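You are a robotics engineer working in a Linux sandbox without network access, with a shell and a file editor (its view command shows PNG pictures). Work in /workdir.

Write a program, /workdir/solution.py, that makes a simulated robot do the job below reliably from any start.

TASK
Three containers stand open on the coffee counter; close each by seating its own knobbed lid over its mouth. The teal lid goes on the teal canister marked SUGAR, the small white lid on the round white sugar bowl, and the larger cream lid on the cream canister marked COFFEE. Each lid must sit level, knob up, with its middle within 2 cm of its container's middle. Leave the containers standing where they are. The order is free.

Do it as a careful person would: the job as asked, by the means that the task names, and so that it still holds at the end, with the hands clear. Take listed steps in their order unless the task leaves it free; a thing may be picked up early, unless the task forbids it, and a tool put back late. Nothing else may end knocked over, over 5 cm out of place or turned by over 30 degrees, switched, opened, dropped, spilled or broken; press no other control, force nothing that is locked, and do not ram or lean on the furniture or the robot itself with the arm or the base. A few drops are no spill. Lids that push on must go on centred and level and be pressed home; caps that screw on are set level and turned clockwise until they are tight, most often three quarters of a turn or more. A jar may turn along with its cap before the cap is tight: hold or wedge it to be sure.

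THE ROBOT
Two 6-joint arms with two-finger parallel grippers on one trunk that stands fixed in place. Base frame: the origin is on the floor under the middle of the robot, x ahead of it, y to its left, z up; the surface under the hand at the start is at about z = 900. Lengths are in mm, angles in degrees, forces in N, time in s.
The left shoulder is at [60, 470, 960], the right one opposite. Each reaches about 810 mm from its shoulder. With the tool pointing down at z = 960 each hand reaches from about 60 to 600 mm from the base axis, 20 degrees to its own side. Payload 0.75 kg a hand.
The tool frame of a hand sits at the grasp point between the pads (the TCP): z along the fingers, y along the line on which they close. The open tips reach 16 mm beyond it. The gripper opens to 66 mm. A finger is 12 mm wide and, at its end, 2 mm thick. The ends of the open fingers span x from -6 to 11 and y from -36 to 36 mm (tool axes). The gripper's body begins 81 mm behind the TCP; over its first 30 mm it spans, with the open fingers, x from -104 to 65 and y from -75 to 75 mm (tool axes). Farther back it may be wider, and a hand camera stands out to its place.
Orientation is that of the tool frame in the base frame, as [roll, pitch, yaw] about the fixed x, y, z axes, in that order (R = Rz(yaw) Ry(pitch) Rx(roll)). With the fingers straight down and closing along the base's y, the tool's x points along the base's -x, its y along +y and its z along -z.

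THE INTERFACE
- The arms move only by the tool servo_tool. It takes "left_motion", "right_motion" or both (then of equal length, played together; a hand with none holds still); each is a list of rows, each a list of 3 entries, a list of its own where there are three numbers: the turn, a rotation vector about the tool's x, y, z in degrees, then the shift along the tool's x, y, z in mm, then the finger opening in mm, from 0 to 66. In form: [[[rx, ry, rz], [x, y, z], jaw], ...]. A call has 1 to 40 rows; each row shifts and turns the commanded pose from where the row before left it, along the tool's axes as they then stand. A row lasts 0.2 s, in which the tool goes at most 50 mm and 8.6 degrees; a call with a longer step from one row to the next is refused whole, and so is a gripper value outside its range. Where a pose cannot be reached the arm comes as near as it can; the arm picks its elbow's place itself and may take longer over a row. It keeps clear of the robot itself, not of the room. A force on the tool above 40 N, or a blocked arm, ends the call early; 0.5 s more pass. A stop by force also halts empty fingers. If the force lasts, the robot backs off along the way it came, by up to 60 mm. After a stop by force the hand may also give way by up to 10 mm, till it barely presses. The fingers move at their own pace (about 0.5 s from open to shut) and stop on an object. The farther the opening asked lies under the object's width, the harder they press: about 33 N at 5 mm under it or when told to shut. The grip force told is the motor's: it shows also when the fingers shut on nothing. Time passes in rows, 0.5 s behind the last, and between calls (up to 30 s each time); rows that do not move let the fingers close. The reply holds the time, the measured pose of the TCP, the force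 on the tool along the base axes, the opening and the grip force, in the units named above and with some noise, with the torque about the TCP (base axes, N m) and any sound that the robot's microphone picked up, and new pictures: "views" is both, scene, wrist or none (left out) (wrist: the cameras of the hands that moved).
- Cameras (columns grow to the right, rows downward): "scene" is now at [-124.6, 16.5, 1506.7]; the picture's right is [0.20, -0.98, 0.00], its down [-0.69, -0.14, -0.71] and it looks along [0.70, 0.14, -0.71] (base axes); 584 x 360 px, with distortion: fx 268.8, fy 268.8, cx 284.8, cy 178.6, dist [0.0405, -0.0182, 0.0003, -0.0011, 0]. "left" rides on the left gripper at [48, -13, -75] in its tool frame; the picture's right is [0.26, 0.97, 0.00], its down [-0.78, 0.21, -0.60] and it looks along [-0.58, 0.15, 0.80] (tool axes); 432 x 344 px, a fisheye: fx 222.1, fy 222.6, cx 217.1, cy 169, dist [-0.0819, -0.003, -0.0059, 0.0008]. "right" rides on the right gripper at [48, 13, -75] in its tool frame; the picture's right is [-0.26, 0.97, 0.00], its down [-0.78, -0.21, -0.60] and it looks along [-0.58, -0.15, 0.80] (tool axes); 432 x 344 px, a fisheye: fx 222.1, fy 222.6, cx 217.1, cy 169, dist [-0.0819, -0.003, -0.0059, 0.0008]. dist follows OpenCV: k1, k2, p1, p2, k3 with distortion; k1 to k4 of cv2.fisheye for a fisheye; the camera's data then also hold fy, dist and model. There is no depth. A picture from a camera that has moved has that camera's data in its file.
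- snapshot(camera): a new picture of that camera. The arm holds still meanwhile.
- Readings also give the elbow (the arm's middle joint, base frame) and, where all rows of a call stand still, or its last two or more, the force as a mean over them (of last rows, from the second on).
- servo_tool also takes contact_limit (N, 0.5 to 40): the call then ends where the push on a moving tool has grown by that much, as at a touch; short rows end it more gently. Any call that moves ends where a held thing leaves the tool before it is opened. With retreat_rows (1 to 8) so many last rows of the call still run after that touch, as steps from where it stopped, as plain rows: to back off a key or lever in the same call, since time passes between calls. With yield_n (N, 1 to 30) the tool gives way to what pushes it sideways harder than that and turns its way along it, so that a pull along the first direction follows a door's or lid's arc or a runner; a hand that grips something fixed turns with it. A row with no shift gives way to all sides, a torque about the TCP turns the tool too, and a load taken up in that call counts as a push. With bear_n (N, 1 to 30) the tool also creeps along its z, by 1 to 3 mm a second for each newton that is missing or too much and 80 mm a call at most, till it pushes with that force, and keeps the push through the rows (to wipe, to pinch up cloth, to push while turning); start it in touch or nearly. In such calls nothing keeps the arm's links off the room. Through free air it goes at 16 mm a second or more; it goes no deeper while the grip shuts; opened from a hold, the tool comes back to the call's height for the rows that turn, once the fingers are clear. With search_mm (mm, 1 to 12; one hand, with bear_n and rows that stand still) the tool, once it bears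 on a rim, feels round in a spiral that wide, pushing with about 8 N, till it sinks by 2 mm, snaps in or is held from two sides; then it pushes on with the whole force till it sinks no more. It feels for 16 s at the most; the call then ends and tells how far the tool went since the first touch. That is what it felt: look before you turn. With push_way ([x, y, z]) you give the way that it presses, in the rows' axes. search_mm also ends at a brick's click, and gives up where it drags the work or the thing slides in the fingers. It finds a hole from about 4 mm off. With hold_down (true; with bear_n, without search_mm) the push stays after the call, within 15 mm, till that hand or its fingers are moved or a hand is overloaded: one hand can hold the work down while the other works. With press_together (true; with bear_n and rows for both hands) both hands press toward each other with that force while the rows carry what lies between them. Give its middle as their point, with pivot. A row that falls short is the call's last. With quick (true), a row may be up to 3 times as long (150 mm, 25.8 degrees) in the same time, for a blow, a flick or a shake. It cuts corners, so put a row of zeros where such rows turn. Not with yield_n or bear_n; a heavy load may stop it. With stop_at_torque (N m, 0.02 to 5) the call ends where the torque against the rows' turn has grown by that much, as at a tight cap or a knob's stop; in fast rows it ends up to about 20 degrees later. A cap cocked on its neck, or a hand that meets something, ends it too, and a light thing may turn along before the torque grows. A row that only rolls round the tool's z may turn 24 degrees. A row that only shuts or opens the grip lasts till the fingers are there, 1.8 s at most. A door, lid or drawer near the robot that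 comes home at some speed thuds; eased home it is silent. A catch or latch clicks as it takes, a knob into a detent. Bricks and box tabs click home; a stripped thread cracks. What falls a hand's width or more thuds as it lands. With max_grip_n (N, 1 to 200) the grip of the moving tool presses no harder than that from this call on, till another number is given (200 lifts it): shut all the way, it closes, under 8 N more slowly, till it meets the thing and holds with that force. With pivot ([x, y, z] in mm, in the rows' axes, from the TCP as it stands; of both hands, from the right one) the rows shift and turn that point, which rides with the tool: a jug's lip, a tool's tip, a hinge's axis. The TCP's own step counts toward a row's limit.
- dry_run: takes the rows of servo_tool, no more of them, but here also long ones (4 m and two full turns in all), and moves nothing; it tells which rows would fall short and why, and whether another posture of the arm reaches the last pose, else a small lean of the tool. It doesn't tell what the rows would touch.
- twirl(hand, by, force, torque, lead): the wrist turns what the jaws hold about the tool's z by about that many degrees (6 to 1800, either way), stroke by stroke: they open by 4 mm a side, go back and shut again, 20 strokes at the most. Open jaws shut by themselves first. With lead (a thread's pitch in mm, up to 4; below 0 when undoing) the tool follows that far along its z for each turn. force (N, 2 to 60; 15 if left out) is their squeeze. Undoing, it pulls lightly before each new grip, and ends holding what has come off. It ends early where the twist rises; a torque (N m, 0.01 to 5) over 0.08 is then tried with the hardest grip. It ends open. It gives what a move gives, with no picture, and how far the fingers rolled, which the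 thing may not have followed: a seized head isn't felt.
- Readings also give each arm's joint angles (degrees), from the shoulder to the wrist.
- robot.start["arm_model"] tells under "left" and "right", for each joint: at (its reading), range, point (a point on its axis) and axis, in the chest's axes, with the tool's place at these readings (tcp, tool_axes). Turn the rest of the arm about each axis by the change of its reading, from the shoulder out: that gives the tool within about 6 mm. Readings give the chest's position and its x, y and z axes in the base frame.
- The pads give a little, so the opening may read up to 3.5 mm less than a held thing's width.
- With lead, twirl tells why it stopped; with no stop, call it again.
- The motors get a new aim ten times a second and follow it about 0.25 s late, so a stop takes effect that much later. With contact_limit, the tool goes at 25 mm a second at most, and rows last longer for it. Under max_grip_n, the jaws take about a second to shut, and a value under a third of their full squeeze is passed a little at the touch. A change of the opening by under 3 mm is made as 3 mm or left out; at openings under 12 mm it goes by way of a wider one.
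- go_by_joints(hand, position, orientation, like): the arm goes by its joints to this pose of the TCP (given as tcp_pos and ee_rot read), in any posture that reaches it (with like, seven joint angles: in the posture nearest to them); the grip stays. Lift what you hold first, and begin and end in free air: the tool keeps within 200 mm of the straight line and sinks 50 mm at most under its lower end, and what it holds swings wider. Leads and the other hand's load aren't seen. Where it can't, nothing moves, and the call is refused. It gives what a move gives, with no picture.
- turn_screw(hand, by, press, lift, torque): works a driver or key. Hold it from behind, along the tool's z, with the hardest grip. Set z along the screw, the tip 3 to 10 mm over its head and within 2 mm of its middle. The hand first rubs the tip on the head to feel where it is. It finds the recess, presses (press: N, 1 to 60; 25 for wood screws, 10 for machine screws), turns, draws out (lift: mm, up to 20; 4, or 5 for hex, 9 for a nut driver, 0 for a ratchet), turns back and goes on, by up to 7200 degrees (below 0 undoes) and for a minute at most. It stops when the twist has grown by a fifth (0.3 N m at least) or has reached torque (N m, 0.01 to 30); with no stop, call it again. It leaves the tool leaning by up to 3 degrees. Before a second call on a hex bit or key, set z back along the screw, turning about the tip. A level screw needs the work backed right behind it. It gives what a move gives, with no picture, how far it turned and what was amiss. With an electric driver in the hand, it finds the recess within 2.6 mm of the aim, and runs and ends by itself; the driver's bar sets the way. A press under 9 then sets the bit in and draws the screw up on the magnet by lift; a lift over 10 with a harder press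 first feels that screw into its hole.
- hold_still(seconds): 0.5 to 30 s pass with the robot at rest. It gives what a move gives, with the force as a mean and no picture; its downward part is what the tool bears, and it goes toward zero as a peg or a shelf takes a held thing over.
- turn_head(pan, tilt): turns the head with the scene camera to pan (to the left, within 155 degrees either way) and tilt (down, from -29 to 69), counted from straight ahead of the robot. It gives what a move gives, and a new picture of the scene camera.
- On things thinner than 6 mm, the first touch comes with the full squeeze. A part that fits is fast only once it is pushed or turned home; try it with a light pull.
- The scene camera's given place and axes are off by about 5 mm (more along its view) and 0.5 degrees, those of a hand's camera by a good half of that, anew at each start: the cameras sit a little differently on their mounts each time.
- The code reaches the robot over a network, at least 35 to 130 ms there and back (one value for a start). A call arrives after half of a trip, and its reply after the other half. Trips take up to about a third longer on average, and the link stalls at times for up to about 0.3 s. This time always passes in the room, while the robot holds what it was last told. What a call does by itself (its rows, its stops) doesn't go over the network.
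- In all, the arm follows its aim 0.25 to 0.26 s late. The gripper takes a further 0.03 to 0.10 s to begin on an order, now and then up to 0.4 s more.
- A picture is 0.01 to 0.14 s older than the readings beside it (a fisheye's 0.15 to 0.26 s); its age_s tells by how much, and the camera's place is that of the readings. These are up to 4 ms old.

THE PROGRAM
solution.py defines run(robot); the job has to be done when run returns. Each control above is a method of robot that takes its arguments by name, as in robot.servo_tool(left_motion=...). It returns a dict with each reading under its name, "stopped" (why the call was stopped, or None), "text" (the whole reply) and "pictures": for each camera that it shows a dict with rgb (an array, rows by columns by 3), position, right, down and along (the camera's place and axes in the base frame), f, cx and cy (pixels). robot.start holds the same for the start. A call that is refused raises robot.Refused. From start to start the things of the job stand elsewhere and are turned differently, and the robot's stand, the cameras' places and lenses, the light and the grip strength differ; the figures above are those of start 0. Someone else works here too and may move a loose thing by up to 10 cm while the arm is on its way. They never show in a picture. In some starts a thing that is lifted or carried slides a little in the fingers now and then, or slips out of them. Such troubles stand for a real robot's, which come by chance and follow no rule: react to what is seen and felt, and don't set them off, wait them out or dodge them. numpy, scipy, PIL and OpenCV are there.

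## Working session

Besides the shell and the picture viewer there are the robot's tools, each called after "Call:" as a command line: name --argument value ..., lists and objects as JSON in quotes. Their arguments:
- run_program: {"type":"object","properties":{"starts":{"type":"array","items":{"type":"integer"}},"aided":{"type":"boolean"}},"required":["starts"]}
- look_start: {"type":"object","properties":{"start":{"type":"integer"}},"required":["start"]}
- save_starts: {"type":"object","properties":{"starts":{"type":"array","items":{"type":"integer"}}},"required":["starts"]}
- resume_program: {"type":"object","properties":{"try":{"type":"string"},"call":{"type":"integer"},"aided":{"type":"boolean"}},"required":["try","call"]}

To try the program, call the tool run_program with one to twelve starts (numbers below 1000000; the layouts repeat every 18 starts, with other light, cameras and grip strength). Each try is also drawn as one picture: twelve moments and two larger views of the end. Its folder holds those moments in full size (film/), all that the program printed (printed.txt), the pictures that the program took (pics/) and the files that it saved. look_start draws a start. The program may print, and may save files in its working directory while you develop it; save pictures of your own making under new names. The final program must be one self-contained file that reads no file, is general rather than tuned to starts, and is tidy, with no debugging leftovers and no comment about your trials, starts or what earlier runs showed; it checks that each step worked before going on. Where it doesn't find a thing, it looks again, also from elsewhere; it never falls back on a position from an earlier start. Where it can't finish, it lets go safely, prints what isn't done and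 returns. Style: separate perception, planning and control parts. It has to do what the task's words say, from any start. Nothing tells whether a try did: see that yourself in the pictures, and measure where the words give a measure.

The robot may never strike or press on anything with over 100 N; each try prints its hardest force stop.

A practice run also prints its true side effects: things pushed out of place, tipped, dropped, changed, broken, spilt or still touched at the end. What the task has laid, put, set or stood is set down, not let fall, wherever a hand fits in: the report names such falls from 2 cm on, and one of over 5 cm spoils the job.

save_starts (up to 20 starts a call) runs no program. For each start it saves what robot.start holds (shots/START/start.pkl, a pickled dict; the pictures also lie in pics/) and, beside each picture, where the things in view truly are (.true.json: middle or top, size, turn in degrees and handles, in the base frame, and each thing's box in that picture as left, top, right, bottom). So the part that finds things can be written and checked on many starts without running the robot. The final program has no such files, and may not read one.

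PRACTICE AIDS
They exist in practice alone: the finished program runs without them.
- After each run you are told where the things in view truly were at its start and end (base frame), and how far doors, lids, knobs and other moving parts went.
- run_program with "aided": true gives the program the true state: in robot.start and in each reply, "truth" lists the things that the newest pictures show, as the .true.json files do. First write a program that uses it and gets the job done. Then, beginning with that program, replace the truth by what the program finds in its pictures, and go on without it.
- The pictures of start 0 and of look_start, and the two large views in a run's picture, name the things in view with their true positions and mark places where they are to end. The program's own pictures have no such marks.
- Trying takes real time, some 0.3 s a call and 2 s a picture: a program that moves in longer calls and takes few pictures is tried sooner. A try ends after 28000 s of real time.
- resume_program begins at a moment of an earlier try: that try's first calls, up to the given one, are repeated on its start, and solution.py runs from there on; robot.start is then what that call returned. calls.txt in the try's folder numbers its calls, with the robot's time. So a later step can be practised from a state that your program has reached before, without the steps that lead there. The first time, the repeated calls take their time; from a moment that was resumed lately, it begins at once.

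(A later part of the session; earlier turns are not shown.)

```bash
cd /workdir/dev && cat p1.py p2.py
```

```text
"""Closes two canisters and a sugar bowl, each with its own knobbed lid.

The head camera finds the things. As the hands' readings are off by more than a lid's play, the
empty hand first measures the mouth from the very pose in which it will set the lid on. It then
takes the lid by the knob, measures it in the fingers with the same camera, seats it and checks it.

Lengths are in mm. Poses are (position, rotation matrix) in the base frame.
"""
import itertools
from dataclasses import dataclass, field, replace

import cv2
import numpy as np
from scipy.spatial.transform import Rotation

UP = np.array([0.0, 0.0, 1.0])
HANDS = ("left", "right")
COUNTER = 900.0
WORK_AREA = ((160, 760), (-540, 540))


class Trouble(Exception):
    """A step did not work out as planned."""


def unit(v):
    return v / (np.linalg.norm(v, axis=-1, keepdims=True) + 1e-12)


def turn(rotvec):
    return Rotation.from_rotvec(rotvec).as_matrix()


def rotvec_of(matrix):
    return Rotation.from_matrix(matrix).as_rotvec()


def angle_between(a, b):
    return float(np.degrees(np.arctan2(np.linalg.norm(np.cross(a, b)), np.dot(a, b))))


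def swing(a, b):
    """The smallest rotation that takes direction a to direction b."""
    return turn(unit(np.cross(a, b)) * np.radians(angle_between(a, b)))


def level_distance(a, b):
    return np.linalg.norm((a - b)[..., :2], axis=-1)


# ----------------------------------------------------------------------------------------------
# The things
# ----------------------------------------------------------------------------------------------

@dataclass(frozen=True)
class Shape:
    """A body of revolution. All entries are (radius, height above the foot)."""
    parts: tuple        # profiles, from the bottom up
    skin: tuple         # a circle that shows the thing's own colour
    spot: tuple         # a circle on its knob or in its mouth
    lip: tuple = None   # the inner edge of an open mouth

    @property
    def radius(self):
        return max(r for r, _ in self.parts[0])

    @property
    def height(self):
        return self.parts[-1][-1][1]


CANISTER = Shape(parts=(((47.5, 0), (48.4, 1.5), (48, 90)),), skin=(48, 45), spot=(20, 90), lip=(47.6, 90.2))
BOWL = Shape(parts=(((28, 0), (35.5, 12), (42, 22), (44.5, 31), (44.2, 39), (41.4, 49), (37.5, 59), (39, 63.5),
                     (37.6, 65)),), skin=(43, 44), spot=(20, 65), lip=(35.6, 64.3))
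CANISTER_LID = Shape(parts=(((50.5, 0), (50.5, 16.1), (47.1, 19.8), (30, 23.2), (5, 25.5)),
                            ((6.6, 34), (10, 36.3), (10.7, 38.6), (9.8, 42.4), (7.6, 43.9))),
                     skin=(32, 23), spot=(4, 41))
BOWL_LID = Shape(parts=(((38.6, 6.5), (39, 8.2), (38.3, 9.9), (25, 14.9), (6, 19.5)),
                        ((6.2, 25), (8.9, 28), (9.5, 31.3), (8.8, 34), (5.1, 36))),
                 skin=(26, 14), spot=(4, 33))

# Colours are ranges of (lightness, redness, yellowness), relative to the counter.
TEAL = ((-1.3, -1.2, -1.0), (0.0, -0.3, 0.0))
CREAM = ((-0.55, -0.12, -0.25), (0.35, 0.12, 0.3))
WHITE = ((-0.4, -0.2, -0.6), (0.4, 0.08, 0.1))
WOOD = ((-0.9, 0.13, 0.15), (0.15, 0.6, 0.9))
DARK_MOUTH = ((-1.9, -0.3, -0.55), (-0.55, 0.1, 0.0))
PALE_MOUTH = ((-0.85, -0.15, -0.45), (-0.18, 0.08, 0.02))


@dataclass(frozen=True)
class Kind:
    name: str
    shape: Shape
    skin: tuple
    spot: tuple


@dataclass(frozen=True)
class Pair:
    """A container and its lid."""
    container: Kind
    lid: Kind
    sink: float     # how far the foot of the seated lid lies below the rim
    knob: float     # height of the knob's widest part above the lid's foot
    grip: tuple     # where the knob belongs in the tool frame

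    @property
    def seat(self):
        return self.container.shape.height - self.sink

    @property
    def closed(self):
        """The container with the lid on, as one thing."""
        lid, container = self.lid.shape, self.container.shape
        raised = tuple(tuple((r, z + self.seat) for r, z in part) for part in lid.parts)
        shape = Shape(container.parts + raised, container.skin, (lid.spot[0], lid.spot[1] + self.seat))
        return Kind("closed " + self.container.name, shape, self.container.skin, self.lid.spot)


PAIRS = (
    Pair(Kind("sugar bowl", BOWL, WHITE, PALE_MOUTH), Kind("white lid", BOWL_LID, WHITE, WHITE),
         sink=6.5, knob=31.3, grip=(1.5, 0, 7.5)),
    Pair(Kind("COFFEE canister", CANISTER, CREAM, DARK_MOUTH), Kind("cream lid", CANISTER_LID, CREAM, WOOD),
         sink=16.0, knob=39.0, grip=(1.5, 0, 5)),
    Pair(Kind("SUGAR canister", CANISTER, TEAL, DARK_MOUTH), Kind("teal lid", CANISTER_LID, TEAL, WOOD),
         sink=16.0, knob=39.0, grip=(1.5, 0, 5)),
)


@dataclass
class Body:
    """A shape at a place. Support is the share of its outline that a picture bore out."""
    shape: Shape
    foot: np.ndarray
    axis: np.ndarray = field(default_factory=UP.copy)
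    support: float = 0.0

    def at(self, height):
        return self.foot + height * self.axis

    @property
    def top(self):
        return self.at(self.shape.height)

    def moved(self, shift, rotation=np.eye(3), pivot=np.zeros(3)):
        return replace(self, foot=pivot + rotation @ (self.foot - pivot) + shift, axis=rotation @ self.axis)

    def hides(self, points, eye, grow=-0.6):
        """Which points the body, thickened by grow, covers from the eye."""
        rays = eye - points
        steps = np.minimum(np.geomspace(1.0, 260.0, 50)[:, None], np.linalg.norm(rays, axis=1))
        probe = points + unit(rays) * steps[..., None] - self.foot
        z = probe @ self.axis
        r = np.sqrt(np.maximum((probe * probe).sum(-1) - z * z, 0))
        hidden = np.zeros(len(points), bool)
        for part in self.shape.parts:
            radii, heights = np.array(part).T
            within = (z > heights[0] - grow) & (z < heights[-1] + grow)
            hidden |= (within & (r < np.interp(z, heights, radii) + grow)).any(0)
        return hidden

    def outline(self, eye, spacing):
        """Points and tangents along the edges that the body shows to the eye."""
        height = (eye - self.foot) @ self.axis
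        toward = eye - self.at(height)
        reach = np.linalg.norm(toward) + 1e-6
        curves = [half_silhouette(part, reach, height) for part in self.shape.parts]
        if self.shape.lip:
            curves.append([((*self.shape.lip, 0), (*self.shape.lip, np.radians(72)))])
        points, tangents = map(np.vstack, zip(*(mirrored_samples(curve, spacing) for curve in curves)))
        frame = np.array([toward / reach, np.cross(self.axis, toward / reach), self.axis])
        points = points @ frame + self.foot
        shown = ~self.hides(points, eye)
        return points[shown], unit(tangents @ frame)[shown]


def half_silhouette(profile, reach, height):
    """One side of a profile's silhouette, as pieces between (radius, height, azimuth from the eye)."""
    r, z = np.array(profile, float).T
    cosine = (r[:-1] - np.diff(r) / np.diff(z) * (z[:-1] - height)) / reach
    limb = np.r_[np.pi * (height < z[0]), np.arccos(np.clip(cosine, -1, 1)), np.pi * (height > z[-1])]
    pieces = []
    for i in range(len(r)):
        pieces.append(((r[i], z[i], limb[i]), (r[i], z[i], limb[i + 1])))
        if i + 1 < len(r) and abs(cosine[i]) < 1:
            pieces.append(((r[i], z[i], limb[i + 1]), (r[i + 1], z[i + 1], limb[i + 1])))
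    return pieces


def mirrored_samples(pieces, spacing):
    """Evenly spaced points and tangents along such pieces and along their mirror image."""
    first, last = np.array(pieces, float).transpose(1, 0, 2)
    change = last - first
    length = np.sqrt(change[:, 0] ** 2 + change[:, 1] ** 2 + (first[:, 0] * change[:, 2]) ** 2) + 1e-9
    ends = np.cumsum(length)
    count = max(5, int(ends[-1] / spacing))
    along = (np.arange(count) + 0.5) / count * ends[-1]
    k = np.searchsorted(ends, along)
    r, z, phi = (last[k] - change[k] * ((ends[k] - along) / length[k])[:, None]).T
    dr, dz, dphi = change[k].T
    c, s = np.cos(phi), np.sin(phi)
    points, tangents = np.c_[r * c, r * s, z], np.c_[dr * c - r * s * dphi, dr * s + r * c * dphi, dz]
    return np.vstack([points, points * [1, -1, 1]]), np.vstack([tangents, tangents * [1, -1, 1]])


# ----------------------------------------------------------------------------------------------
# Perception
# ----------------------------------------------------------------------------------------------

# Convex pieces round one finger, in the tool frame with y counted from its pad.
FINGER = (((13, -1, 18), (13, 6, 18), (-4, -1, 18), (-12, -1, -60), (24, 24, -28), (0, 40, -80)),
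          ((22, 20, -26), (22, 44, -26), (0, 60, -80), (-12, 20, -60)))
OPPONENT = np.float32([[1 / 3, 1.5, 0.75], [1 / 3, -1.5, 0.75], [1 / 3, 0, -1.5]])
FISHEYE_FIELD = 0.94    # radius of the usable picture, in focal lengths
SURE = 0.5              # support from which a fit is believed


def sample(image, pixels, method=cv2.INTER_LINEAR):
    if pixels.size == 0:
        return np.zeros(pixels.shape[:-1] + image.shape[2:])
    grid = np.clip(pixels, -1e3, 1e4).astype(np.float32).reshape(-1, pixels.shape[-2], 2)
    return cv2.remap(image, grid, None, method).reshape(pixels.shape[:-1] + image.shape[2:])


def doubled(directions):
    """Directions with their angle doubled, so that opposite ones become equal."""
    x, y = directions[..., 0], directions[..., 1]
    return np.stack([x * x - y * y, 2 * x * y], -1)


def counter_grid(step):
    (x0, x1), (y0, y1) = WORK_AREA
    x, y = np.meshgrid(np.arange(x0, x1, step), np.arange(y0, y1, step), indexing="ij")
    return np.dstack([x, y, np.full(x.shape, COUNTER)])


class View:
    """A picture with its camera."""

    def __init__(self, picture):
        self.eye = np.array(picture["position"], float)
        self.axes = Rotation.from_matrix([picture["right"], picture["down"], picture["along"]]).as_matrix()
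        self.focal = np.array([picture["f"], picture.get("fy", picture["f"])])
        self.centre = np.array([picture["cx"], picture["cy"]])
        self.dist = np.r_[picture.get("dist", []), np.zeros(5)]
        self.fisheye = picture.get("model") == "fisheye"

        self.rgb = np.asarray(picture["rgb"], np.float32) + 25
        self.colour = np.log(self.rgb) @ OPPONENT
        smooth = cv2.GaussianBlur(self.colour, (0, 0), 0.9)
        gx, gy = cv2.Scharr(smooth, -1, 1, 0) / 32, cv2.Scharr(smooth, -1, 0, 1) / 32
        xx, yy, xy = (gx * gx).sum(-1), (gy * gy).sum(-1), (gx * gy).sum(-1)
        contrast = (xx + yy + cv2.GaussianBlur(xx + yy, (0, 0), 2.0)) / 2
        self.edges = np.dstack([xx - yy, 2 * xy]) / (contrast + 0.015 ** 2)[..., None]

        self.clear = np.zeros(self.rgb.shape[:2], np.uint8)
        self.clear[3:-3, 3:-3] = 1
        if self.fisheye:
            rows, columns = np.indices(self.rgb.shape[:2])
            self.clear[np.hypot(columns - self.centre[0], rows - self.centre[1]) > FISHEYE_FIELD * self.focal[0]] = 0
        self.counter_colour = self.measure_counter()

    def measure_counter(self):
        pixels = self.project(counter_grid(10.0)).reshape(-1, 2)
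        colours = sample(self.colour, pixels[self.shows(pixels)])
        if len(colours) < 20:
            colours = self.colour[self.clear > 0]
        return np.median(colours[colours[:, 0] >= np.percentile(colours[:, 0], 60)], axis=0)

    def project(self, points):
        x, y, z = np.moveaxis((points - self.eye) @ self.axes.T, -1, 0)
        k = self.dist
        if self.fisheye:
            r = np.hypot(x, y) + 1e-9
            t = np.arctan2(r, z)
            t2 = np.minimum(t * t, 2.0)
            gain = t * (1 + t2 * (k[0] + t2 * (k[1] + t2 * (k[2] + t2 * k[3])))) / r
            u, v = x * gain, y * gain
        else:
            x, y = x / np.maximum(z, 1.0), y / np.maximum(z, 1.0)
            r2 = np.minimum(x * x + y * y, 3.0)
            gain = 1 + r2 * (k[0] + r2 * (k[1] + r2 * k[4]))
            u = x * gain + 2 * k[2] * x * y + k[3] * (r2 + 2 * x * x)
            v = y * gain + 2 * k[3] * x * y + k[2] * (r2 + 2 * y * y)
        return np.stack([u, v], -1) * self.focal + self.centre

    def shows(self, pixels):
        return sample(self.clear, pixels, cv2.INTER_NEAREST) > 0

    def pixel_size(self, point):
        return np.linalg.norm(point - self.eye) / self.focal[0]

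    def mask_fingers(self, pose, gap):
        between = np.linspace(0, 1, 6)[:, None]
        for side, piece in itertools.product((1, -1), FINGER):
            corners = (np.array(piece) + [0, gap / 2, 0]) * [1, side, 1] @ pose[1].T + pose[0]
            for a, b, c in itertools.combinations(corners, 3):
                border = np.vstack([a + between * (b - a), b + between * (c - b), c + between * (a - c)])
                cv2.fillPoly(self.clear, [np.round(self.project(border)).astype(np.int32)], 0)

    def normals(self, points, tangents):
        along = unit(self.project(points + 0.1 * tangents) - self.project(points))
        return np.c_[-along[:, 1], along[:, 0]]

    def trace(self, body, others=(), step=3.0):
        """The visible outline of a body: its points, their pixels and their normals in the picture."""
        points, tangents = body.outline(self.eye, step * self.pixel_size(body.top))
        pixels = self.project(points)
        shown = self.shows(pixels)
        for other in others:
            shown &= ~other.hides(points, self.eye, 1.5 * self.pixel_size(other.top))
        if shown.mean() < 0.35:
            shown[:] = False
        return points[shown], pixels[shown], self.normals(points, tangents)[shown]

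    def edge_offsets(self, pixels, normals, span):
        """Where edges cross each normal, and how clear they are, from 0 to 1."""
        offsets = np.arange(-span - 1.5, span + 1.51, 0.5)
        along = np.c_[normals[:, 1], -normals[:, 0]][:, None]
        across = pixels[:, None] + offsets[:, None] * normals[:, None]
        profile = sum(sample(self.rgb, across + t * along, cv2.INTER_CUBIC) for t in (-1.5, -0.5, 0.5, 1.5))
        profile = profile / (profile.mean(1, keepdims=True) + 1) @ OPPONENT
        change = (profile[:, 4:] + profile[:, 3:-1] - profile[:, 1:-3] - profile[:, :-4]) / 3
        slope = np.linalg.norm(change, axis=-1)
        before, here, after = slope[:, :-2], slope[:, 1:-1], slope[:, 2:]
        shift = 0.25 * (before - after) / np.minimum(before - 2 * here + after, -1e-9)
        strongest = cv2.dilate(here, np.ones((1, 11), np.uint8)) + 1e-9
        strength = ((here >= before) & (here > after)) * here ** 2 / (here ** 2 + 0.012 ** 2) * here / strongest
        bloom = 1.2 * change[:, 1:-1, 0]    # blur lets the bright side of an edge spread over the dark one
        return offsets[3:-3] + np.clip(shift, -0.5, 0.5) + bloom, strength

    def colour_misfit(self, kind, body, shifts=np.zeros(3)):
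        """How far the colours at the body, or at shifted copies of it, lie outside those of the kind."""
        toward = unit(np.cross(body.axis, np.cross(self.eye - body.foot, body.axis)))
        misfit = 0.0
        for (radius, height), arc, (low, high) in ((kind.shape.skin, 1.2, kind.skin),
                                                   (kind.shape.spot, 2.8, kind.spot)):
            angles = np.linspace(-arc, arc, 9)[:, None]
            circle = body.at(height) + radius * (np.cos(angles) * toward + np.sin(angles) * np.cross(body.axis, toward))
            seen = np.median(sample(self.colour, self.project(circle + shifts[..., None, :])), axis=-2)
            seen = seen - self.counter_colour
            misfit = misfit + np.abs(seen - np.clip(seen, low, high)) @ [0.15 if self.fisheye else 0.6, 1, 0.6]
        return misfit


def refine(view, body, prior, spread, lean, others=(), widths=(3, 2, 1.5, 1, 0.8, 0.8)):
    """Pulls a body's outline onto the nearest edges. Spread and lean (degrees) tie it to the prior."""
    first = unit(np.cross(prior.axis, [0.0, 1.0, 0.1]))
    hinges = np.array([first, np.cross(prior.axis, first)])
    stiffness = np.diag(np.r_[np.ones(3) / spread, np.ones(2) / np.radians(lean)] ** 2)
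    for width in widths:
        points, pixels, normals = view.trace(body, others)
        if len(points) < 12:
            return replace(body, support=0.0)
        pull = np.stack([((view.project(points + 0.1 * e) - pixels) * normals).sum(1) * 10 for e in np.eye(3)], 1)
        jacobian = np.c_[pull, np.cross(points - body.foot, pull) @ hinges.T]
        offsets, strength = view.edge_offsets(pixels, normals, np.ceil(2 * width + 2))
        drift = np.r_[body.foot - prior.foot, hinges @ np.cross(prior.axis, body.axis)]
        step = np.zeros(5)
        for _ in range(4):
            liking = strength * np.exp(-0.5 * ((offsets - (jacobian @ step)[:, None]) / width) ** 2)
            chosen = offsets[np.arange(len(points)), liking.argmax(1)]
            weighted = jacobian.T * liking.max(1) / width ** 2
            step = np.linalg.solve(weighted @ jacobian + stiffness, weighted @ chosen - stiffness @ drift)
        body = Body(body.shape, body.foot + step[:3], turn(step[3:] @ hinges) @ body.axis, liking.max(1).mean())
    return body


def judged(view, kind, body):
    """The fit, with its support cut down where the colours are not those of the kind."""
    return replace(body, support=body.support - 2 * float(view.colour_misfit(kind, body)))


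def best_of(fits):
    best = max(fits, key=lambda body: body.support, default=None)
    return best if best and best.support >= SURE else None


def likely_shifts(view, body, window, count):
    """Shifts within the window that lay the body's outline on edges."""
    points, _, normals = view.trace(body, step=6.0)
    if len(points) < 10:
        return []
    size = view.pixel_size(points.mean(0))
    sight = unit(points.mean(0) - view.eye)
    right = unit(np.cross(view.axes[1], sight))
    lateral, deep = (step * np.arange(-(window // step), window // step + 1)
                     for step in (max(2.5 * size, window / 20), 14 * size * size + 2))
    grid = np.stack(np.meshgrid(lateral, lateral, deep), -1).reshape(-1, 3)
    shifts = grid @ np.array([right, np.cross(sight, right), sight])
    edges = cv2.GaussianBlur(view.edges * view.clear[..., None], (0, 0), 1.2)
    scores = np.concatenate([(sample(edges, view.project(points + chunk[:, None])) * doubled(normals)).sum((1, 2))
                             for chunk in np.array_split(shifts, len(shifts) // 2000 + 1)])
    found = []
    for _ in range(count):
        best = np.argmax(scores)
        found.append(shifts[best])
        scores[np.linalg.norm((grid - grid[best]) * [1, 1, 0.3], axis=1) < 6 * size] = -np.inf
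    return found


def locate(view, kind, guess, window, lean):
    """The thing within window mm and about lean degrees of the guess, or None."""
    starts = [guess]
    for tilt in np.arange(7, lean + 1, 7):
        for azimuth in np.linspace(0, 2 * np.pi, 6, endpoint=False) + tilt:
            hinge = unit(np.cross(guess.axis, [np.cos(azimuth), np.sin(azimuth), 0]))
            starts.append(guess.moved(0, turn(np.radians(tilt) * hinge), guess.top))
    fits = [refine(view, start.moved(shift), start, window, lean)
            for start in starts for shift in likely_shifts(view, start, window, 5 if start is guess else 2)]
    return best_of([judged(view, kind, fit) for fit in fits])


def sweep(view, kind, count=4):
    """The likeliest places of an upright thing anywhere on the counter."""
    grid = counter_grid(4.0)
    scores = np.zeros(grid.shape[:2], np.float32)
    edges = view.edges * view.clear[..., None]
    for i, j in itertools.product(range(0, grid.shape[0], 25), range(0, grid.shape[1], 25)):
        tile = grid[i:i + 25, j:j + 25]
        body = Body(kind.shape, tile.mean((0, 1)))
        points, tangents = body.outline(view.eye, 8.0)
        met = sample(edges, view.project(points + (tile - body.foot)[:, :, None]))
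        score = np.maximum((met * doubled(view.normals(points, tangents))).sum(-1), -0.3).mean(-1)
        promising = score > 0.1
        if promising.any():
            score[promising] -= view.colour_misfit(kind, body, tile[promising] - body.foot)
        scores[i:i + 25, j:j + 25] = score
    peaks = np.argwhere((scores == cv2.dilate(scores, np.ones((7, 7), np.uint8))) & (scores > 0.1))
    return [Body(kind.shape, grid[i, j]) for i, j in sorted(peaks, key=lambda p: -scores[tuple(p)])[:count]]


def fit_standing(view, kind, guess, others=()):
    """Fits a thing that stands upright on the counter close to the guess."""
    spread, lean = (10.0, 3.0) if view.fisheye else (np.array([10, 10, 0.3]), 0.2)
    return judged(view, kind, refine(view, guess, guess, spread, lean, others, widths=(1.5, 1, 0.8)))


def overlap(a, b):
    return level_distance(a.foot, b.foot) < a.shape.radius + b.shape.radius - 18


def find_standing(view, kinds, known):
    """Finds things of these kinds on the counter beside the known bodies, the clearest first."""
    guesses = [(kind, guess) for kind in kinds for guess in sweep(view, kind)]
    found = {}
    while True:
        others = [*known, *found.values()]
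        fits = [(kind, fit_standing(view, kind, guess, others)) for kind, guess in guesses
                if kind not in found and not any(overlap(guess, other) for other in others)]
        kind, body = max(fits, key=lambda fit: fit[1].support, default=(None, None))
        if body is None or body.support < SURE:
            return found
        found[kind] = body
```

```bash
cd /workdir/dev && cat p3.py
```

```text
# ----------------------------------------------------------------------------------------------
# Planning
# ----------------------------------------------------------------------------------------------

STAND_OFF = 85.0                # how far back along the fingers an approach begins
TRAVEL_HEIGHT = COUNTER + 185   # the empty hand crosses the counter no lower than this
HOVER = 24.0                    # height of a carried lid above what it passes
SAG = 8.0                       # allowance for the hand lying lower than planned


def box_points(xs, ys, zs):
    return np.array(list(itertools.product(*(np.linspace(a, b, int(abs(b - a) / 15) + 2) for a, b in (xs, ys, zs)))))


# Points on the open gripper, in the tool frame: fingers, camera, body and wrist.
GRIPPER = np.vstack([box_points((-6, 11), (-36, 36), (-10, 16)), box_points((-15, 20), (-72, 72), (-81, -28)),
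                     box_points((33, 65), (-28, 28), (-90, -62)), box_points((-104, 65), (-40, 40), (-111, -81)),
                     box_points((-40, 40), (-95, 95), (-135, -81)), box_points((-40, 40), (-40, 40), (-230, -135))])


class Chain:
    """The kinematics of one arm."""

    def __init__(self, start, hand):
        model = start["arm_model"][hand]
        origin, frame = np.array(start["chest position"]), np.array(start["chest axes"])
        self.live = [i for i, (low, high) in enumerate(model["range"]) if high > low]
        self.home = np.radians(model["at"])[self.live]
        self.limits = np.radians(model["range"])[self.live]
        self.points = np.array(model["point"])[self.live] @ frame + origin
        self.axes = unit(np.array(model["axis"])[self.live] @ frame)
        self.tcp = np.array(model["tcp"]) @ frame + origin
        self.tool = Rotation.from_matrix((np.array(model["tool_axes"]) @ frame).T).as_matrix()
        self.shoulder = self.points[1]

    def bearing(self, point):
        return np.degrees(np.arctan2(point[1] - self.shoulder[1], point[0] - self.shoulder[0]))

    def forward(self, joints):
        """The tool's pose and the Jacobian of pose_error."""
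        rotation, shift, points, axes = np.eye(3), np.zeros(3), [], []
        for point, axis, spin in zip(self.points, self.axes, turn(self.axes * (joints - self.home)[:, None])):
            points.append(rotation @ point + shift)
            axes.append(rotation @ axis)
            rotation = rotation @ spin
            shift = points[-1] - rotation @ point
        tcp, axes = rotation @ self.tcp + shift, np.array(axes)
        return (tcp, rotation @ self.tool), np.c_[np.cross(axes, tcp - points), 200 * axes].T

    def inverse(self, pose, joints):
        """Joint angles for the pose, continued from the given ones, or None."""
        for _ in range(16):
            reached, jacobian = self.forward(joints)
            error = pose_error(pose, reached)
            if np.linalg.norm(error) < 0.02:
                return joints
            step = joint_step(jacobian, error)
            joints = joints + step * min(1, 0.5 / np.abs(step).max())
        return None

    def strain(self, joints):
        """0 for an easy posture, rising near a stretched elbow or a straight wrist; inf if unusable."""
        if joints is None or np.any(joints < self.limits[:, 0] + 0.06) or np.any(joints > self.limits[:, 1] - 0.06):
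            return np.inf
        elbow, wrist = np.degrees(joints[[2, 4]])
        if elbow < 28 or wrist < 12:
            return np.inf
        return max(0, 58 - elbow) / 10 + max(0, 24 - wrist) / 8

    def path_strain(self, poses, joints):
        worst = 0.0
        for pose in poses:
            joints = self.inverse(pose, joints)
            worst = max(worst, self.strain(joints))
            if worst == np.inf:
                break
        return worst

    def facing(self, point):
        """An ordinary posture with the arm turned to the point."""
        waist = self.home[0] + self.axes[0][2] * np.radians(self.bearing(point) - self.bearing(self.points[4]))
        return np.array([waist, 0.2, 1.3, 0.0, 1.0, 0.0])


def pose_error(wanted, actual):
    return np.r_[wanted[0] - actual[0], 200 * rotvec_of(wanted[1] @ actual[1].T)]


def joint_step(jacobian, error):
    return np.linalg.solve(jacobian.T @ jacobian + 4 * np.eye(6), jacobian.T @ error)


def tool_axes(heading, tilt):
    """Fingers that point down, tilted toward the heading, and close level."""
    return Rotation.from_euler("yz", [180 - tilt, heading], degrees=True).as_matrix()


def lifted(pose, by):
    return pose[0] + by * UP, pose[1]


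def backed(pose, by):
    return pose[0] - by * pose[1][:, 2], pose[1]


def no_lower(pose, height):
    return lifted(pose, max(0.0, height - pose[0][2]))


def holding(pair, lid, axes):
    """The pose of a hand with these axes that holds the lid by its knob."""
    return lid.at(pair.knob) - axes @ pair.grip, axes


def lid_on_rim(pair, container):
    return Body(pair.lid.shape, container.top, container.axis)


def between(start, end, step):
    """Poses from start to end, at most step mm and 7 degrees apart, easing in and out."""
    twist = rotvec_of(end[1] @ start[1].T)
    count = int(1.5 * max(np.linalg.norm(end[0] - start[0]) / step, np.degrees(np.linalg.norm(twist)) / 7)) + 1
    shares = np.arange(1, count + 1) / count
    return [(start[0] + s * (end[0] - start[0]), turn(s * twist) @ start[1]) for s in shares ** 2 * (3 - 2 * shares)]


def through(poses, step):
    return [pose for start, end in zip(poses, poses[1:]) for pose in between(start, end, step)]


def clearance(pose, bodies):
    """The least distance between the gripper and the bodies."""
    points = GRIPPER @ pose[1].T + pose[0] - SAG * UP
    least = np.inf
    for body in bodies:
        for part in body.shape.parts:
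            top = body.at(part[-1][1])
            beside = level_distance(points, top) - max(r for r, _ in part)
            least = min(least, np.maximum(beside, points[:, 2] - top[2]).min())
    return least


def best_axes(chain, pair, lid, tilt, rises, bodies):
    """The cost and axes of the best heading for holding the lid there, and that much higher or lower."""
    best = (np.inf, None)
    for swerve in (0, 15, -15, 30, -30, 45, -45, 65, -65):
        cost = (swerve / 35) ** 2
        if cost >= best[0]:
            break
        pose = holding(pair, lid, swing(UP, lid.axis) @ tool_axes(chain.bearing(lid.foot) + swerve, tilt))
        poses = [backed(pose, STAND_OFF), backed(pose, STAND_OFF / 2)] + [lifted(pose, rise) for rise in rises]
        room = min(clearance(p, bodies) for p in poses)
        if room > 3:
            cost += max(0, 25 - room) / 6
            cost += chain.path_strain([no_lower(poses[0], TRAVEL_HEIGHT)] + poses, chain.facing(lid.foot))
            if cost < best[0]:
                best = (cost, pose[1])
    return best


@dataclass
class Transfer:
    """Which hand moves a lid, and how it is turned at both ends."""
    hand: str
    tilt: float
    pick: np.ndarray
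    place: np.ndarray
    cost: float


def plan_transfer(chains, pair, lid, goal, sink, bodies):
    """The easiest way to take the lid to the goal and sink it in there, or None."""
    best = Transfer("", 0, None, None, np.inf)
    for tilt, hand in itertools.product((30, 36, 24, 42, 18, 48, 54, 10, 60, 66), HANDS):
        cost = ((tilt - 30) / 16) ** 2
        if cost < best.cost:
            place_cost, place = best_axes(chains[hand], pair, goal, tilt, (HOVER, -sink),
                                          [body for body in bodies if not overlap(body, goal)])
            if cost + place_cost < best.cost:
                pick_cost, pick = best_axes(chains[hand], pair, lid, tilt, (0, goal.foot[2] + HOVER - lid.foot[2]),
                                            [body for body in bodies if not overlap(body, lid)])
                if cost + place_cost + pick_cost < best.cost:
                    best = Transfer(hand, tilt, pick, place, cost + place_cost + pick_cost)
    return best if best.hand else None


def plan_carry(chain, joints, start, end, held, bodies):
    """Waypoints that take the held lid (given in the tool frame) round or over the bodies."""
    hang = -(start[1] @ held.foot)[2]
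    floor = max(start[0][2], end[0][2])
    across = unit(np.cross(UP, end[0] - start[0]))
    middle = ((start[0] + end[0]) / 2, turn(rotvec_of(end[1] @ start[1].T) / 2) @ start[1])
    routes = []
    for detour, rise in itertools.product((0, 50, -50, 100, -100, 150, -150), range(0, 151, 15)):
        route = [no_lower(pose, floor + rise) for pose in (start, (middle[0] + detour * across, middle[1]), end)]
        poses = through(route, 25.0)
        cost = abs(detour) / 4 + rise
        for body in bodies:
            gap = min(level_distance(p, body.foot) for p, _ in poses) - body.shape.radius - held.shape.radius
            if gap < 18:
                cost += np.inf if floor + rise - hang < body.top[2] + HOVER - 4 else 18 - gap
        routes.append((cost, route if detour else route[::2], poses))
    for cost, route, poses in sorted(routes, key=lambda entry: entry[0]):
        if cost < np.inf and min(clearance(pose, bodies) for pose in poses) > 8:
            if chain.path_strain(route[:1] + poses, joints) < np.inf:
                return route + [end]
    raise Trouble("there is no free way to carry the lid")
```

```bash
cd /workdir/dev && cat p4.py rec.py build.sh dv.py cam.py show.py; ls . ../runs
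```

```text
# ----------------------------------------------------------------------------------------------
# Control
# ----------------------------------------------------------------------------------------------

OPEN = 66.0
# How far a joint's command must at least lead it, up and down, before friction lets it follow.
LEAD = np.radians([[0.12, 0.25, 0.25, 0.1, 0.1, 0.12], [0.12, 1.0, 0.4, 0.1, 0.2, 0.12]])


class Arm:
    """Moves one arm in the base frame and keeps track of its command."""

    def __init__(self, robot, hand):
        self.robot, self.hand = robot, hand
        self.chain = Chain(robot.start, hand)
        self.take_reading(robot.start)
        self.aim, self.jaw = self.pose, OPEN
        camera = View(robot.start["pictures"][hand])
        self.mount = (camera.axes @ (self.pose[0] - camera.eye), camera.axes @ self.pose[1])
        self.parked = (np.array([290.0, self.chain.shoulder[1], COUNTER + 230]), tool_axes(0, 20))

    def take_reading(self, reply):
        def read(name):
            return np.array(reply[f"{self.hand}_{name}"], float)
        self.pose = (read("tcp_pos"), Rotation.from_euler("xyz", read("ee_rot"), degrees=True).as_matrix())
        self.joints = np.radians(read("joint angles"))[self.chain.live]
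        self.force, self.gap = read("force"), float(read("finger_gap"))

    def look(self):
        """A picture from the hand's camera; its place also gives a fresh reading of the pose."""
        view = View(self.robot.snapshot(camera=self.hand)["pictures"][self.hand])
        self.pose = (view.eye + view.axes.T @ self.mount[0], view.axes.T @ self.mount[1])
        view.mask_fingers(self.pose, self.gap)
        return view

    def play(self, poses):
        """Commands the poses, one row each."""
        for first in range(0, len(poses), 40):
            rows, aim = [], self.aim
            for pose in poses[first:first + 40]:
                rows.append([np.degrees(rotvec_of(aim[1].T @ pose[1])).tolist(),
                             (aim[1].T @ (pose[0] - aim[0])).tolist(), self.jaw])
                aim = pose
            try:
                reply = self.robot.servo_tool(**{self.hand + "_motion": rows})
            except self.robot.Refused as refusal:
                raise Trouble(f"a move was refused: {refusal}") from None
            self.take_reading(reply)
            if reply["stopped"] or "out of reach" in reply["text"]:
                self.aim = self.pose
                raise Trouble(reply["stopped"] or f"the {self.hand} hand fell short")
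            self.aim = aim

    def move(self, *waypoints, step=35.0):
        poses = through([self.aim, *waypoints], step)
        self.play(poses)

    def travel(self, pose):
        """Takes the empty hand up, across and down to the pose."""
        self.move(no_lower(self.aim, TRAVEL_HEIGHT), no_lower(pose, TRAVEL_HEIGHT), pose)

    def park(self):
        if np.linalg.norm(self.aim[0] - self.parked[0]) > 1:
            self.travel(self.parked)

    def nudge(self, pose):
        """One move toward a nearby pose, with each joint's command leading by what its friction needs."""
        jacobian = self.chain.forward(self.joints)[1]
        way = joint_step(jacobian, pose_error(pose, self.pose))
        lead = joint_step(jacobian, pose_error(self.aim, self.pose))
        needed = np.where(way > 0, np.maximum(lead, LEAD[0]), np.minimum(lead, -LEAD[1]))
        matters = np.abs(way) * np.linalg.norm(jacobian, axis=0) > 0.35
        offset = jacobian @ np.where(matters, needed, 0.8 * lead)
        self.move((pose[0] + offset[:3], turn(offset[3:] / 200) @ pose[1]), step=6.0)

    def settle(self, pose, level=0.5, height=1.5, tries=6):
        """Brings the measured pose to within that many mm of a nearby pose."""
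        for _ in range(tries):
            error = pose_error(pose, self.pose)
            if np.hypot(*error[:2]) < level and abs(error[2]) < height and np.linalg.norm(error[3:]) < 4 * level:
                return
            self.nudge(pose)

    def set_jaw(self, opening):
        self.jaw = opening
        self.play([self.aim] * 2)

    def in_tool(self, body):
        return body.moved(-self.pose[0], self.pose[1].T, self.pose[0])

    def from_tool(self, body):
        return body.moved(self.pose[0], self.pose[1])


class Worker:
    """An arm that works by its own camera.

    It learns how its readings differ from the head camera's map (offset) and how the true
    hand is tilted against them (skew, in the tool frame).
    """

    def __init__(self, arm):
        self.arm = arm
        self.offset, self.skew = np.zeros(3), np.eye(3)

    def sight(self, kind, expected, window, lean=4.0, upright=True):
        """Finds a thing near where it is expected. Gives it in the base frame and in the tool frame."""
        arm = self.arm
        view = arm.look()
        seen = locate(view, kind, arm.from_tool(arm.in_tool(expected).moved(0, self.skew.T)), window, lean)
        if seen is None:
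            raise Trouble(f"the {kind.name} is not where it was")
        seen = arm.in_tool(seen)
        if upright:
            self.skew = swing(seen.axis, arm.pose[1].T @ UP)
        return arm.from_tool(seen.moved(0, self.skew)), seen

    def survey(self, pair, container, axes):
        arm = self.arm
        body = container.moved(self.offset)
        arm.travel(backed(holding(pair, lid_on_rim(pair, body), axes), STAND_OFF))
        for window, back in ((40, 25), (12, 0)):
            body, _ = self.sight(pair.container, body, window)
            arm.settle(backed(holding(pair, lid_on_rim(pair, body), axes), back), level=1.5, height=3)
        body, seen = self.sight(pair.container, body, 8)
        self.offset = body.top - container.top
        mouth = arm.from_tool(seen)
        arm.move(lifted(arm.pose, 20), backed(arm.pose, STAND_OFF))
        return mouth

    def pick(self, pair, lid, axes):
        arm = self.arm
        body = lid.moved(self.offset)
        arm.travel(backed(holding(pair, body, axes), STAND_OFF))
        body, seen = self.sight(pair.lid, body, 30)
        arm.settle(backed(holding(pair, body, axes), 28), level=2, height=3)
        body, seen = self.sight(pair.lid, body, 12)
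        for _ in range(3):
            miss = seen.at(pair.knob) - pair.grip
            if np.all(np.abs(miss) < (1.2, 2.0, 1.5)):
                break
            arm.settle((arm.pose[0] + arm.pose[1] @ self.skew @ miss, axes), level=0.8, height=1.0)
            body, seen = self.sight(pair.lid, body, 8)
        arm.set_jaw(0.0)
        return seen.moved(-seen.at(pair.knob) * [0, 1, 0])

    def held_lid(self, pair, held):
        arm = self.arm
        view = arm.look()
        seen = locate(view, pair.lid, arm.from_tool(held), 8, 6)
        if seen is None or arm.gap < 6:
            raise Trouble("lost")
        return arm.in_tool(seen)

    def seat(self, pair, held, mouth, axes, bodies):
        arm = self.arm
        def touching():
            level = swing(axes @ held.axis, mouth.axis) @ axes
            return mouth.top - level @ held.foot, level
        arm.move(lifted(arm.pose, 40), step=15)
        held = self.held_lid(pair, held)
        arm.move(*plan_carry(arm.chain, arm.joints, arm.aim, lifted(touching(), HOVER), held, bodies), step=25)
        arm.settle(lifted(touching(), 14), level=1, height=3)
        held = self.held_lid(pair, held)
        arm.robot.snapshot(camera="scene")
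        arm.settle(lifted(touching(), 5))
        for z in np.arange(1, -pair.sink - 12, -4):
            arm.nudge(lifted(touching(), z))
            LOG('   down', z, (arm.pose[0] - touching()[0]), arm.aim[0] - arm.pose[0], arm.force)
            if arm.force[2] > 22 or arm.pose[0][2] - arm.aim[0][2] > 22: break
        self.held_lid(pair, held)
        arm.move(arm.pose)
        arm.set_jaw(OPEN)
        arm.move(lifted(arm.pose, 25), backed(arm.pose, 70))
        lid = locate(arm.look(), pair.lid, lid_on_rim(pair, mouth).moved(-pair.sink * UP), 15, 8)
        LOG('   after', lid.foot - mouth.top, angle_between(lid.axis, mouth.axis))


def run(robot):
    workers = {hand: Worker(Arm(robot, hand)) for hand in HANDS}
    chains = {hand: workers[hand].arm.chain for hand in HANDS}
    for w in workers.values():
        w.arm.park()
    found = find_standing(View(robot.turn_head(pan=0, tilt=46)["pictures"]["scene"]), [k for p in PAIRS for k in (p.container, p.lid)], [])
    for pair in PAIRS:
        lid, container = found[pair.lid], found[pair.container]
        bodies = [b for k, b in found.items() if k != pair.lid]
        plan = plan_transfer(chains, pair, lid, lid_on_rim(pair, container), pair.sink, bodies)
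        w = workers[plan.hand]
        try:
            mouth = w.survey(pair, container, plan.place)
            held = w.pick(pair, lid, plan.pick)
            w.seat(pair, held, mouth, plan.place, [b.moved(w.offset) for b in bodies if b is not container])
            del found[pair.lid], found[pair.container]
            found[pair.closed] = Body(pair.closed.shape, container.foot)
        except Trouble as trouble:
            LOG(trouble)
        w.arm.park()
    robot.snapshot(camera="scene")


# ---- development recorder
import pickle as _pk, time as _time, traceback as _tb
np.set_printoptions(precision=1, suppress=True, linewidth=200)
_log, _lines, _fits, _state = [], [], [], {'t': 0}
def LOG(*a): _lines.append(f"{len(_log)-1:3} " + ' '.join(f'{x:.2f}' if isinstance(x, float) else str(x) for x in a))
class _Rec:
    def __init__(s, r): s._r = r; s.start = r.start; s.Refused = r.Refused; _log.append(('start', r.start))
    def __getattr__(s, n):
        def f(**k):
            r = getattr(s._r, n)(**k); _log.append((n, r)); _state['t'] = r.get('t', _state['t'])
            if r.get('stopped'): LOG('STOP', r['stopped'])
            for l in r['text'].split('\n'):
                if any(w in l for w in ('sound', 'heard', 'thud', 'click', 'out of reach')): LOG('TEXT', l)
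            return r
        return f
def _wrap(name, after):
    g = globals()[name]
    def f(*a, **k):
        t = _time.process_time(); r = g(*a, **k); after(r, _time.process_time() - t, *a, **k); return r
    globals()[name] = f
def _true(kind, near):
    T = [t for t in _log[-1][1].get('truth', []) if ('lid' in t['name']) == ('lid' in kind.name) and 'tilt' in t]
    if not T: return ''
    t = min(T, key=lambda t: np.linalg.norm(np.array(t['centre']) - near)); return f"true {t['centre']} {t['tilt']}"
def _loc(r, dt, view, kind, guess, *a, **k):
    _fits.append((len(_log) - 1, kind.name, guess.foot, guess.axis, None if r is None else (r.foot, r.axis, r.support), a))
    LOG('  locate', kind.name, *(['NONE', guess.foot] if r is None else [r.foot, 'd', r.foot - guess.foot, 'ax', np.degrees(r.axis[:2]), float(r.support)]), f'{dt:.1f}s', _true(kind, guess.foot))
_wrap('locate', _loc)
_wrap('find_standing', lambda r, dt, *a, **k: LOG('found', '; '.join(f'{k.name} {b.foot[:2].round()} {b.support:.2f}' for k, b in r.items())))
_wrap('plan_transfer', lambda r, dt, ch, pair, lid, goal, *a: LOG('plan', pair.lid.name, r and (r.hand, r.tilt, round(float(r.cost), 1), [round(float(np.degrees(np.arctan2(-R[0, 1], R[1, 1])) - ch[r.hand].bearing(b.foot))) for R, b in ((r.pick, lid), (r.place, goal))]), f'{dt:.1f}s', 't', _state['t']))
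_run, _print = run, print
def print(*a): LOG('PRINT', *a); _print(*a)
def run(robot):
    try: _run(_Rec(robot))
    except Exception: LOG(_tb.format_exc()); raise
    finally:
        _pk.dump(_log, open('log.pkl', 'wb')); _pk.dump(_fits, open('fits.pkl', 'wb')); open('dev.txt', 'w').write('\n'.join(_lines) + '\n')
cd /workdir/dev; cat p1.py p2.py p3.py p4.py > main.py; if [ "$1" = final ]; then cp main.py ../solution.py; else cat main.py rec.py $1 > ../solution.py; fi
import pickle,cv2,numpy as np
from cam import up,dots,save,truth
np.set_printoptions(precision=2,suppress=True,linewidth=170)
def load(n):
    import glob
    return pickle.load(open(glob.glob(f'/workdir/runs/{n:03d}_*/log.pkl')[0],'rb'))
def P(l,i): return list(l[i][1]['pictures'].values())[0]
def draw(view,bodies,k=2,crop=None,txt='',others=()):
    im=up(view.rgb.astype('u1'),k); allp=[]
    for b in bodies:
        pts,px,n,lab,_=view.trace(b,[o for o in others if o is not b]); dots(im,px,k,(255,0,0),1); allp.append(px)
    if crop:
        px=np.vstack(allp)
        if len(px)==0: px=np.array([[0,0],[431,343.]])
        c=(px.max(0)+px.min(0))/2*k; s=int((np.ptp(px,axis=0).max()+24)*k)
        im=cv2.resize(cv2.getRectSubPix(im,(s,s),(float(c[0]),float(c[1]))),(crop,crop),interpolation=cv2.INTER_AREA)
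    if view.fisheye: im=np.ascontiguousarray(im[::-1,::-1])
    cv2.putText(im,txt,(3,14),0,.45,(255,255,0),1)
    return im
def sheet(ims,nc,fn='/tmp/a.png'):
    ims=list(ims)
    while len(ims)%nc: ims.append(ims[0]*0)
    save(fn,np.vstack([np.hstack(ims[i:i+nc]) for i in range(0,len(ims),nc)]))
import numpy as np, cv2, json, pickle
class Cam:
    def __init__(s,p):
        s.p=np.array(p['position'],float); R=np.array([p['right'],p['down'],p['along']],float)
        u,_,vt=np.linalg.svd(R); s.R=u@vt
        s.f=np.array([p['f'],p.get('fy',p['f'])]); s.c=np.array([p['cx'],p['cy']]); s.d=np.array(p['dist']); s.fish=p['model']=='fisheye'; s.rgb=p.get('rgb')
    def proj(s,P):
        Q=(np.asarray(P)-s.p)@s.R.T
        if s.fish:
            r=np.hypot(Q[...,0],Q[...,1])+1e-9; t=np.arctan2(r,Q[...,2]); k=s.d; t2=t*t
            g=t*(1+t2*(k[0]+t2*(k[1]+t2*(k[2]+t2*k[3]))))/r
            return Q[...,:2]*g[...,None]*s.f+s.c
        x=Q[...,0]/Q[...,2]; y=Q[...,1]/Q[...,2]; r2=x*x+y*y; k1,k2,p1,p2,k3=s.d
        g=1+r2*(k1+r2*(k2+r2*k3))
        return np.stack([x*g+2*p1*x*y+p2*(r2+2*x*x),y*g+p1*(r2+2*y*y)+2*p2*x*y],-1)*s.f+s.c
def circ(x,y,z,r,n=60):
    a=np.linspace(0,2*np.pi,n,endpoint=False); return np.stack([x+r*np.cos(a),y+r*np.sin(a),np.full(n,z,float)],-1)
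def up(rgb,k): return cv2.resize(rgb,None,fx=k,fy=k,interpolation=cv2.INTER_CUBIC)
def dots(im,uv,k,col=(255,0,0),r=1):
    for u,v in uv:
        if np.isfinite(u) and abs(u)<5000 and abs(v)<5000: cv2.circle(im,(int(round((u+.5)*k-.5)),int(round((v+.5)*k-.5))),r,col,-1)
def save(fn,im): cv2.imwrite(fn,im[...,::-1])
def truth(s):
    T={}
    for c in ['scene','left','right']:
        for t in json.load(open(f'/workdir/shots/{s}/pics/000_{c}.true.json'))['things']: T[(t['name'],tuple(t['centre']))]=t
    return list(T.values())
import sys; sys.path.insert(0,'/workdir/dev')
from cam import *
log=pickle.load(open(sys.argv[1]+'/log.pkl','rb')); k=float(sys.argv[2]); nc=int(sys.argv[3]); sel=list(map(int,sys.argv[4:]))
ims=[]
for i,(tag,r) in enumerate(log):
    if sel and i not in sel: continue
    for c,p in r['pictures'].items():
        a=p['rgb']
        if c=='scene': a=a[:344,76:508]
        im=up(np.ascontiguousarray(a),k); cv2.putText(im,f'{i} {tag} {c}',(5,15),0,.5,(255,255,0),1); ims.append(im)
while len(ims)%nc: ims.append(ims[0]*0)
save('/tmp/a.png',np.vstack([np.hstack(ims[i:i+nc]) for i in range(0,len(ims),nc)]))
.:
build.sh
calib.py
cam.py
dv.py
exlib.py
kin.py
main.py
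p1.py
p2.py
p3.py
p4.py
rec.py
show.py
t1.py
t10.py
t2.py
t3.py
t4.py
t5.py
t6.py
t7.py
t8.py
t9.py
tools_list.py
vis.py

../runs:
002_start0
003_start0
004_start4
006_start4
```

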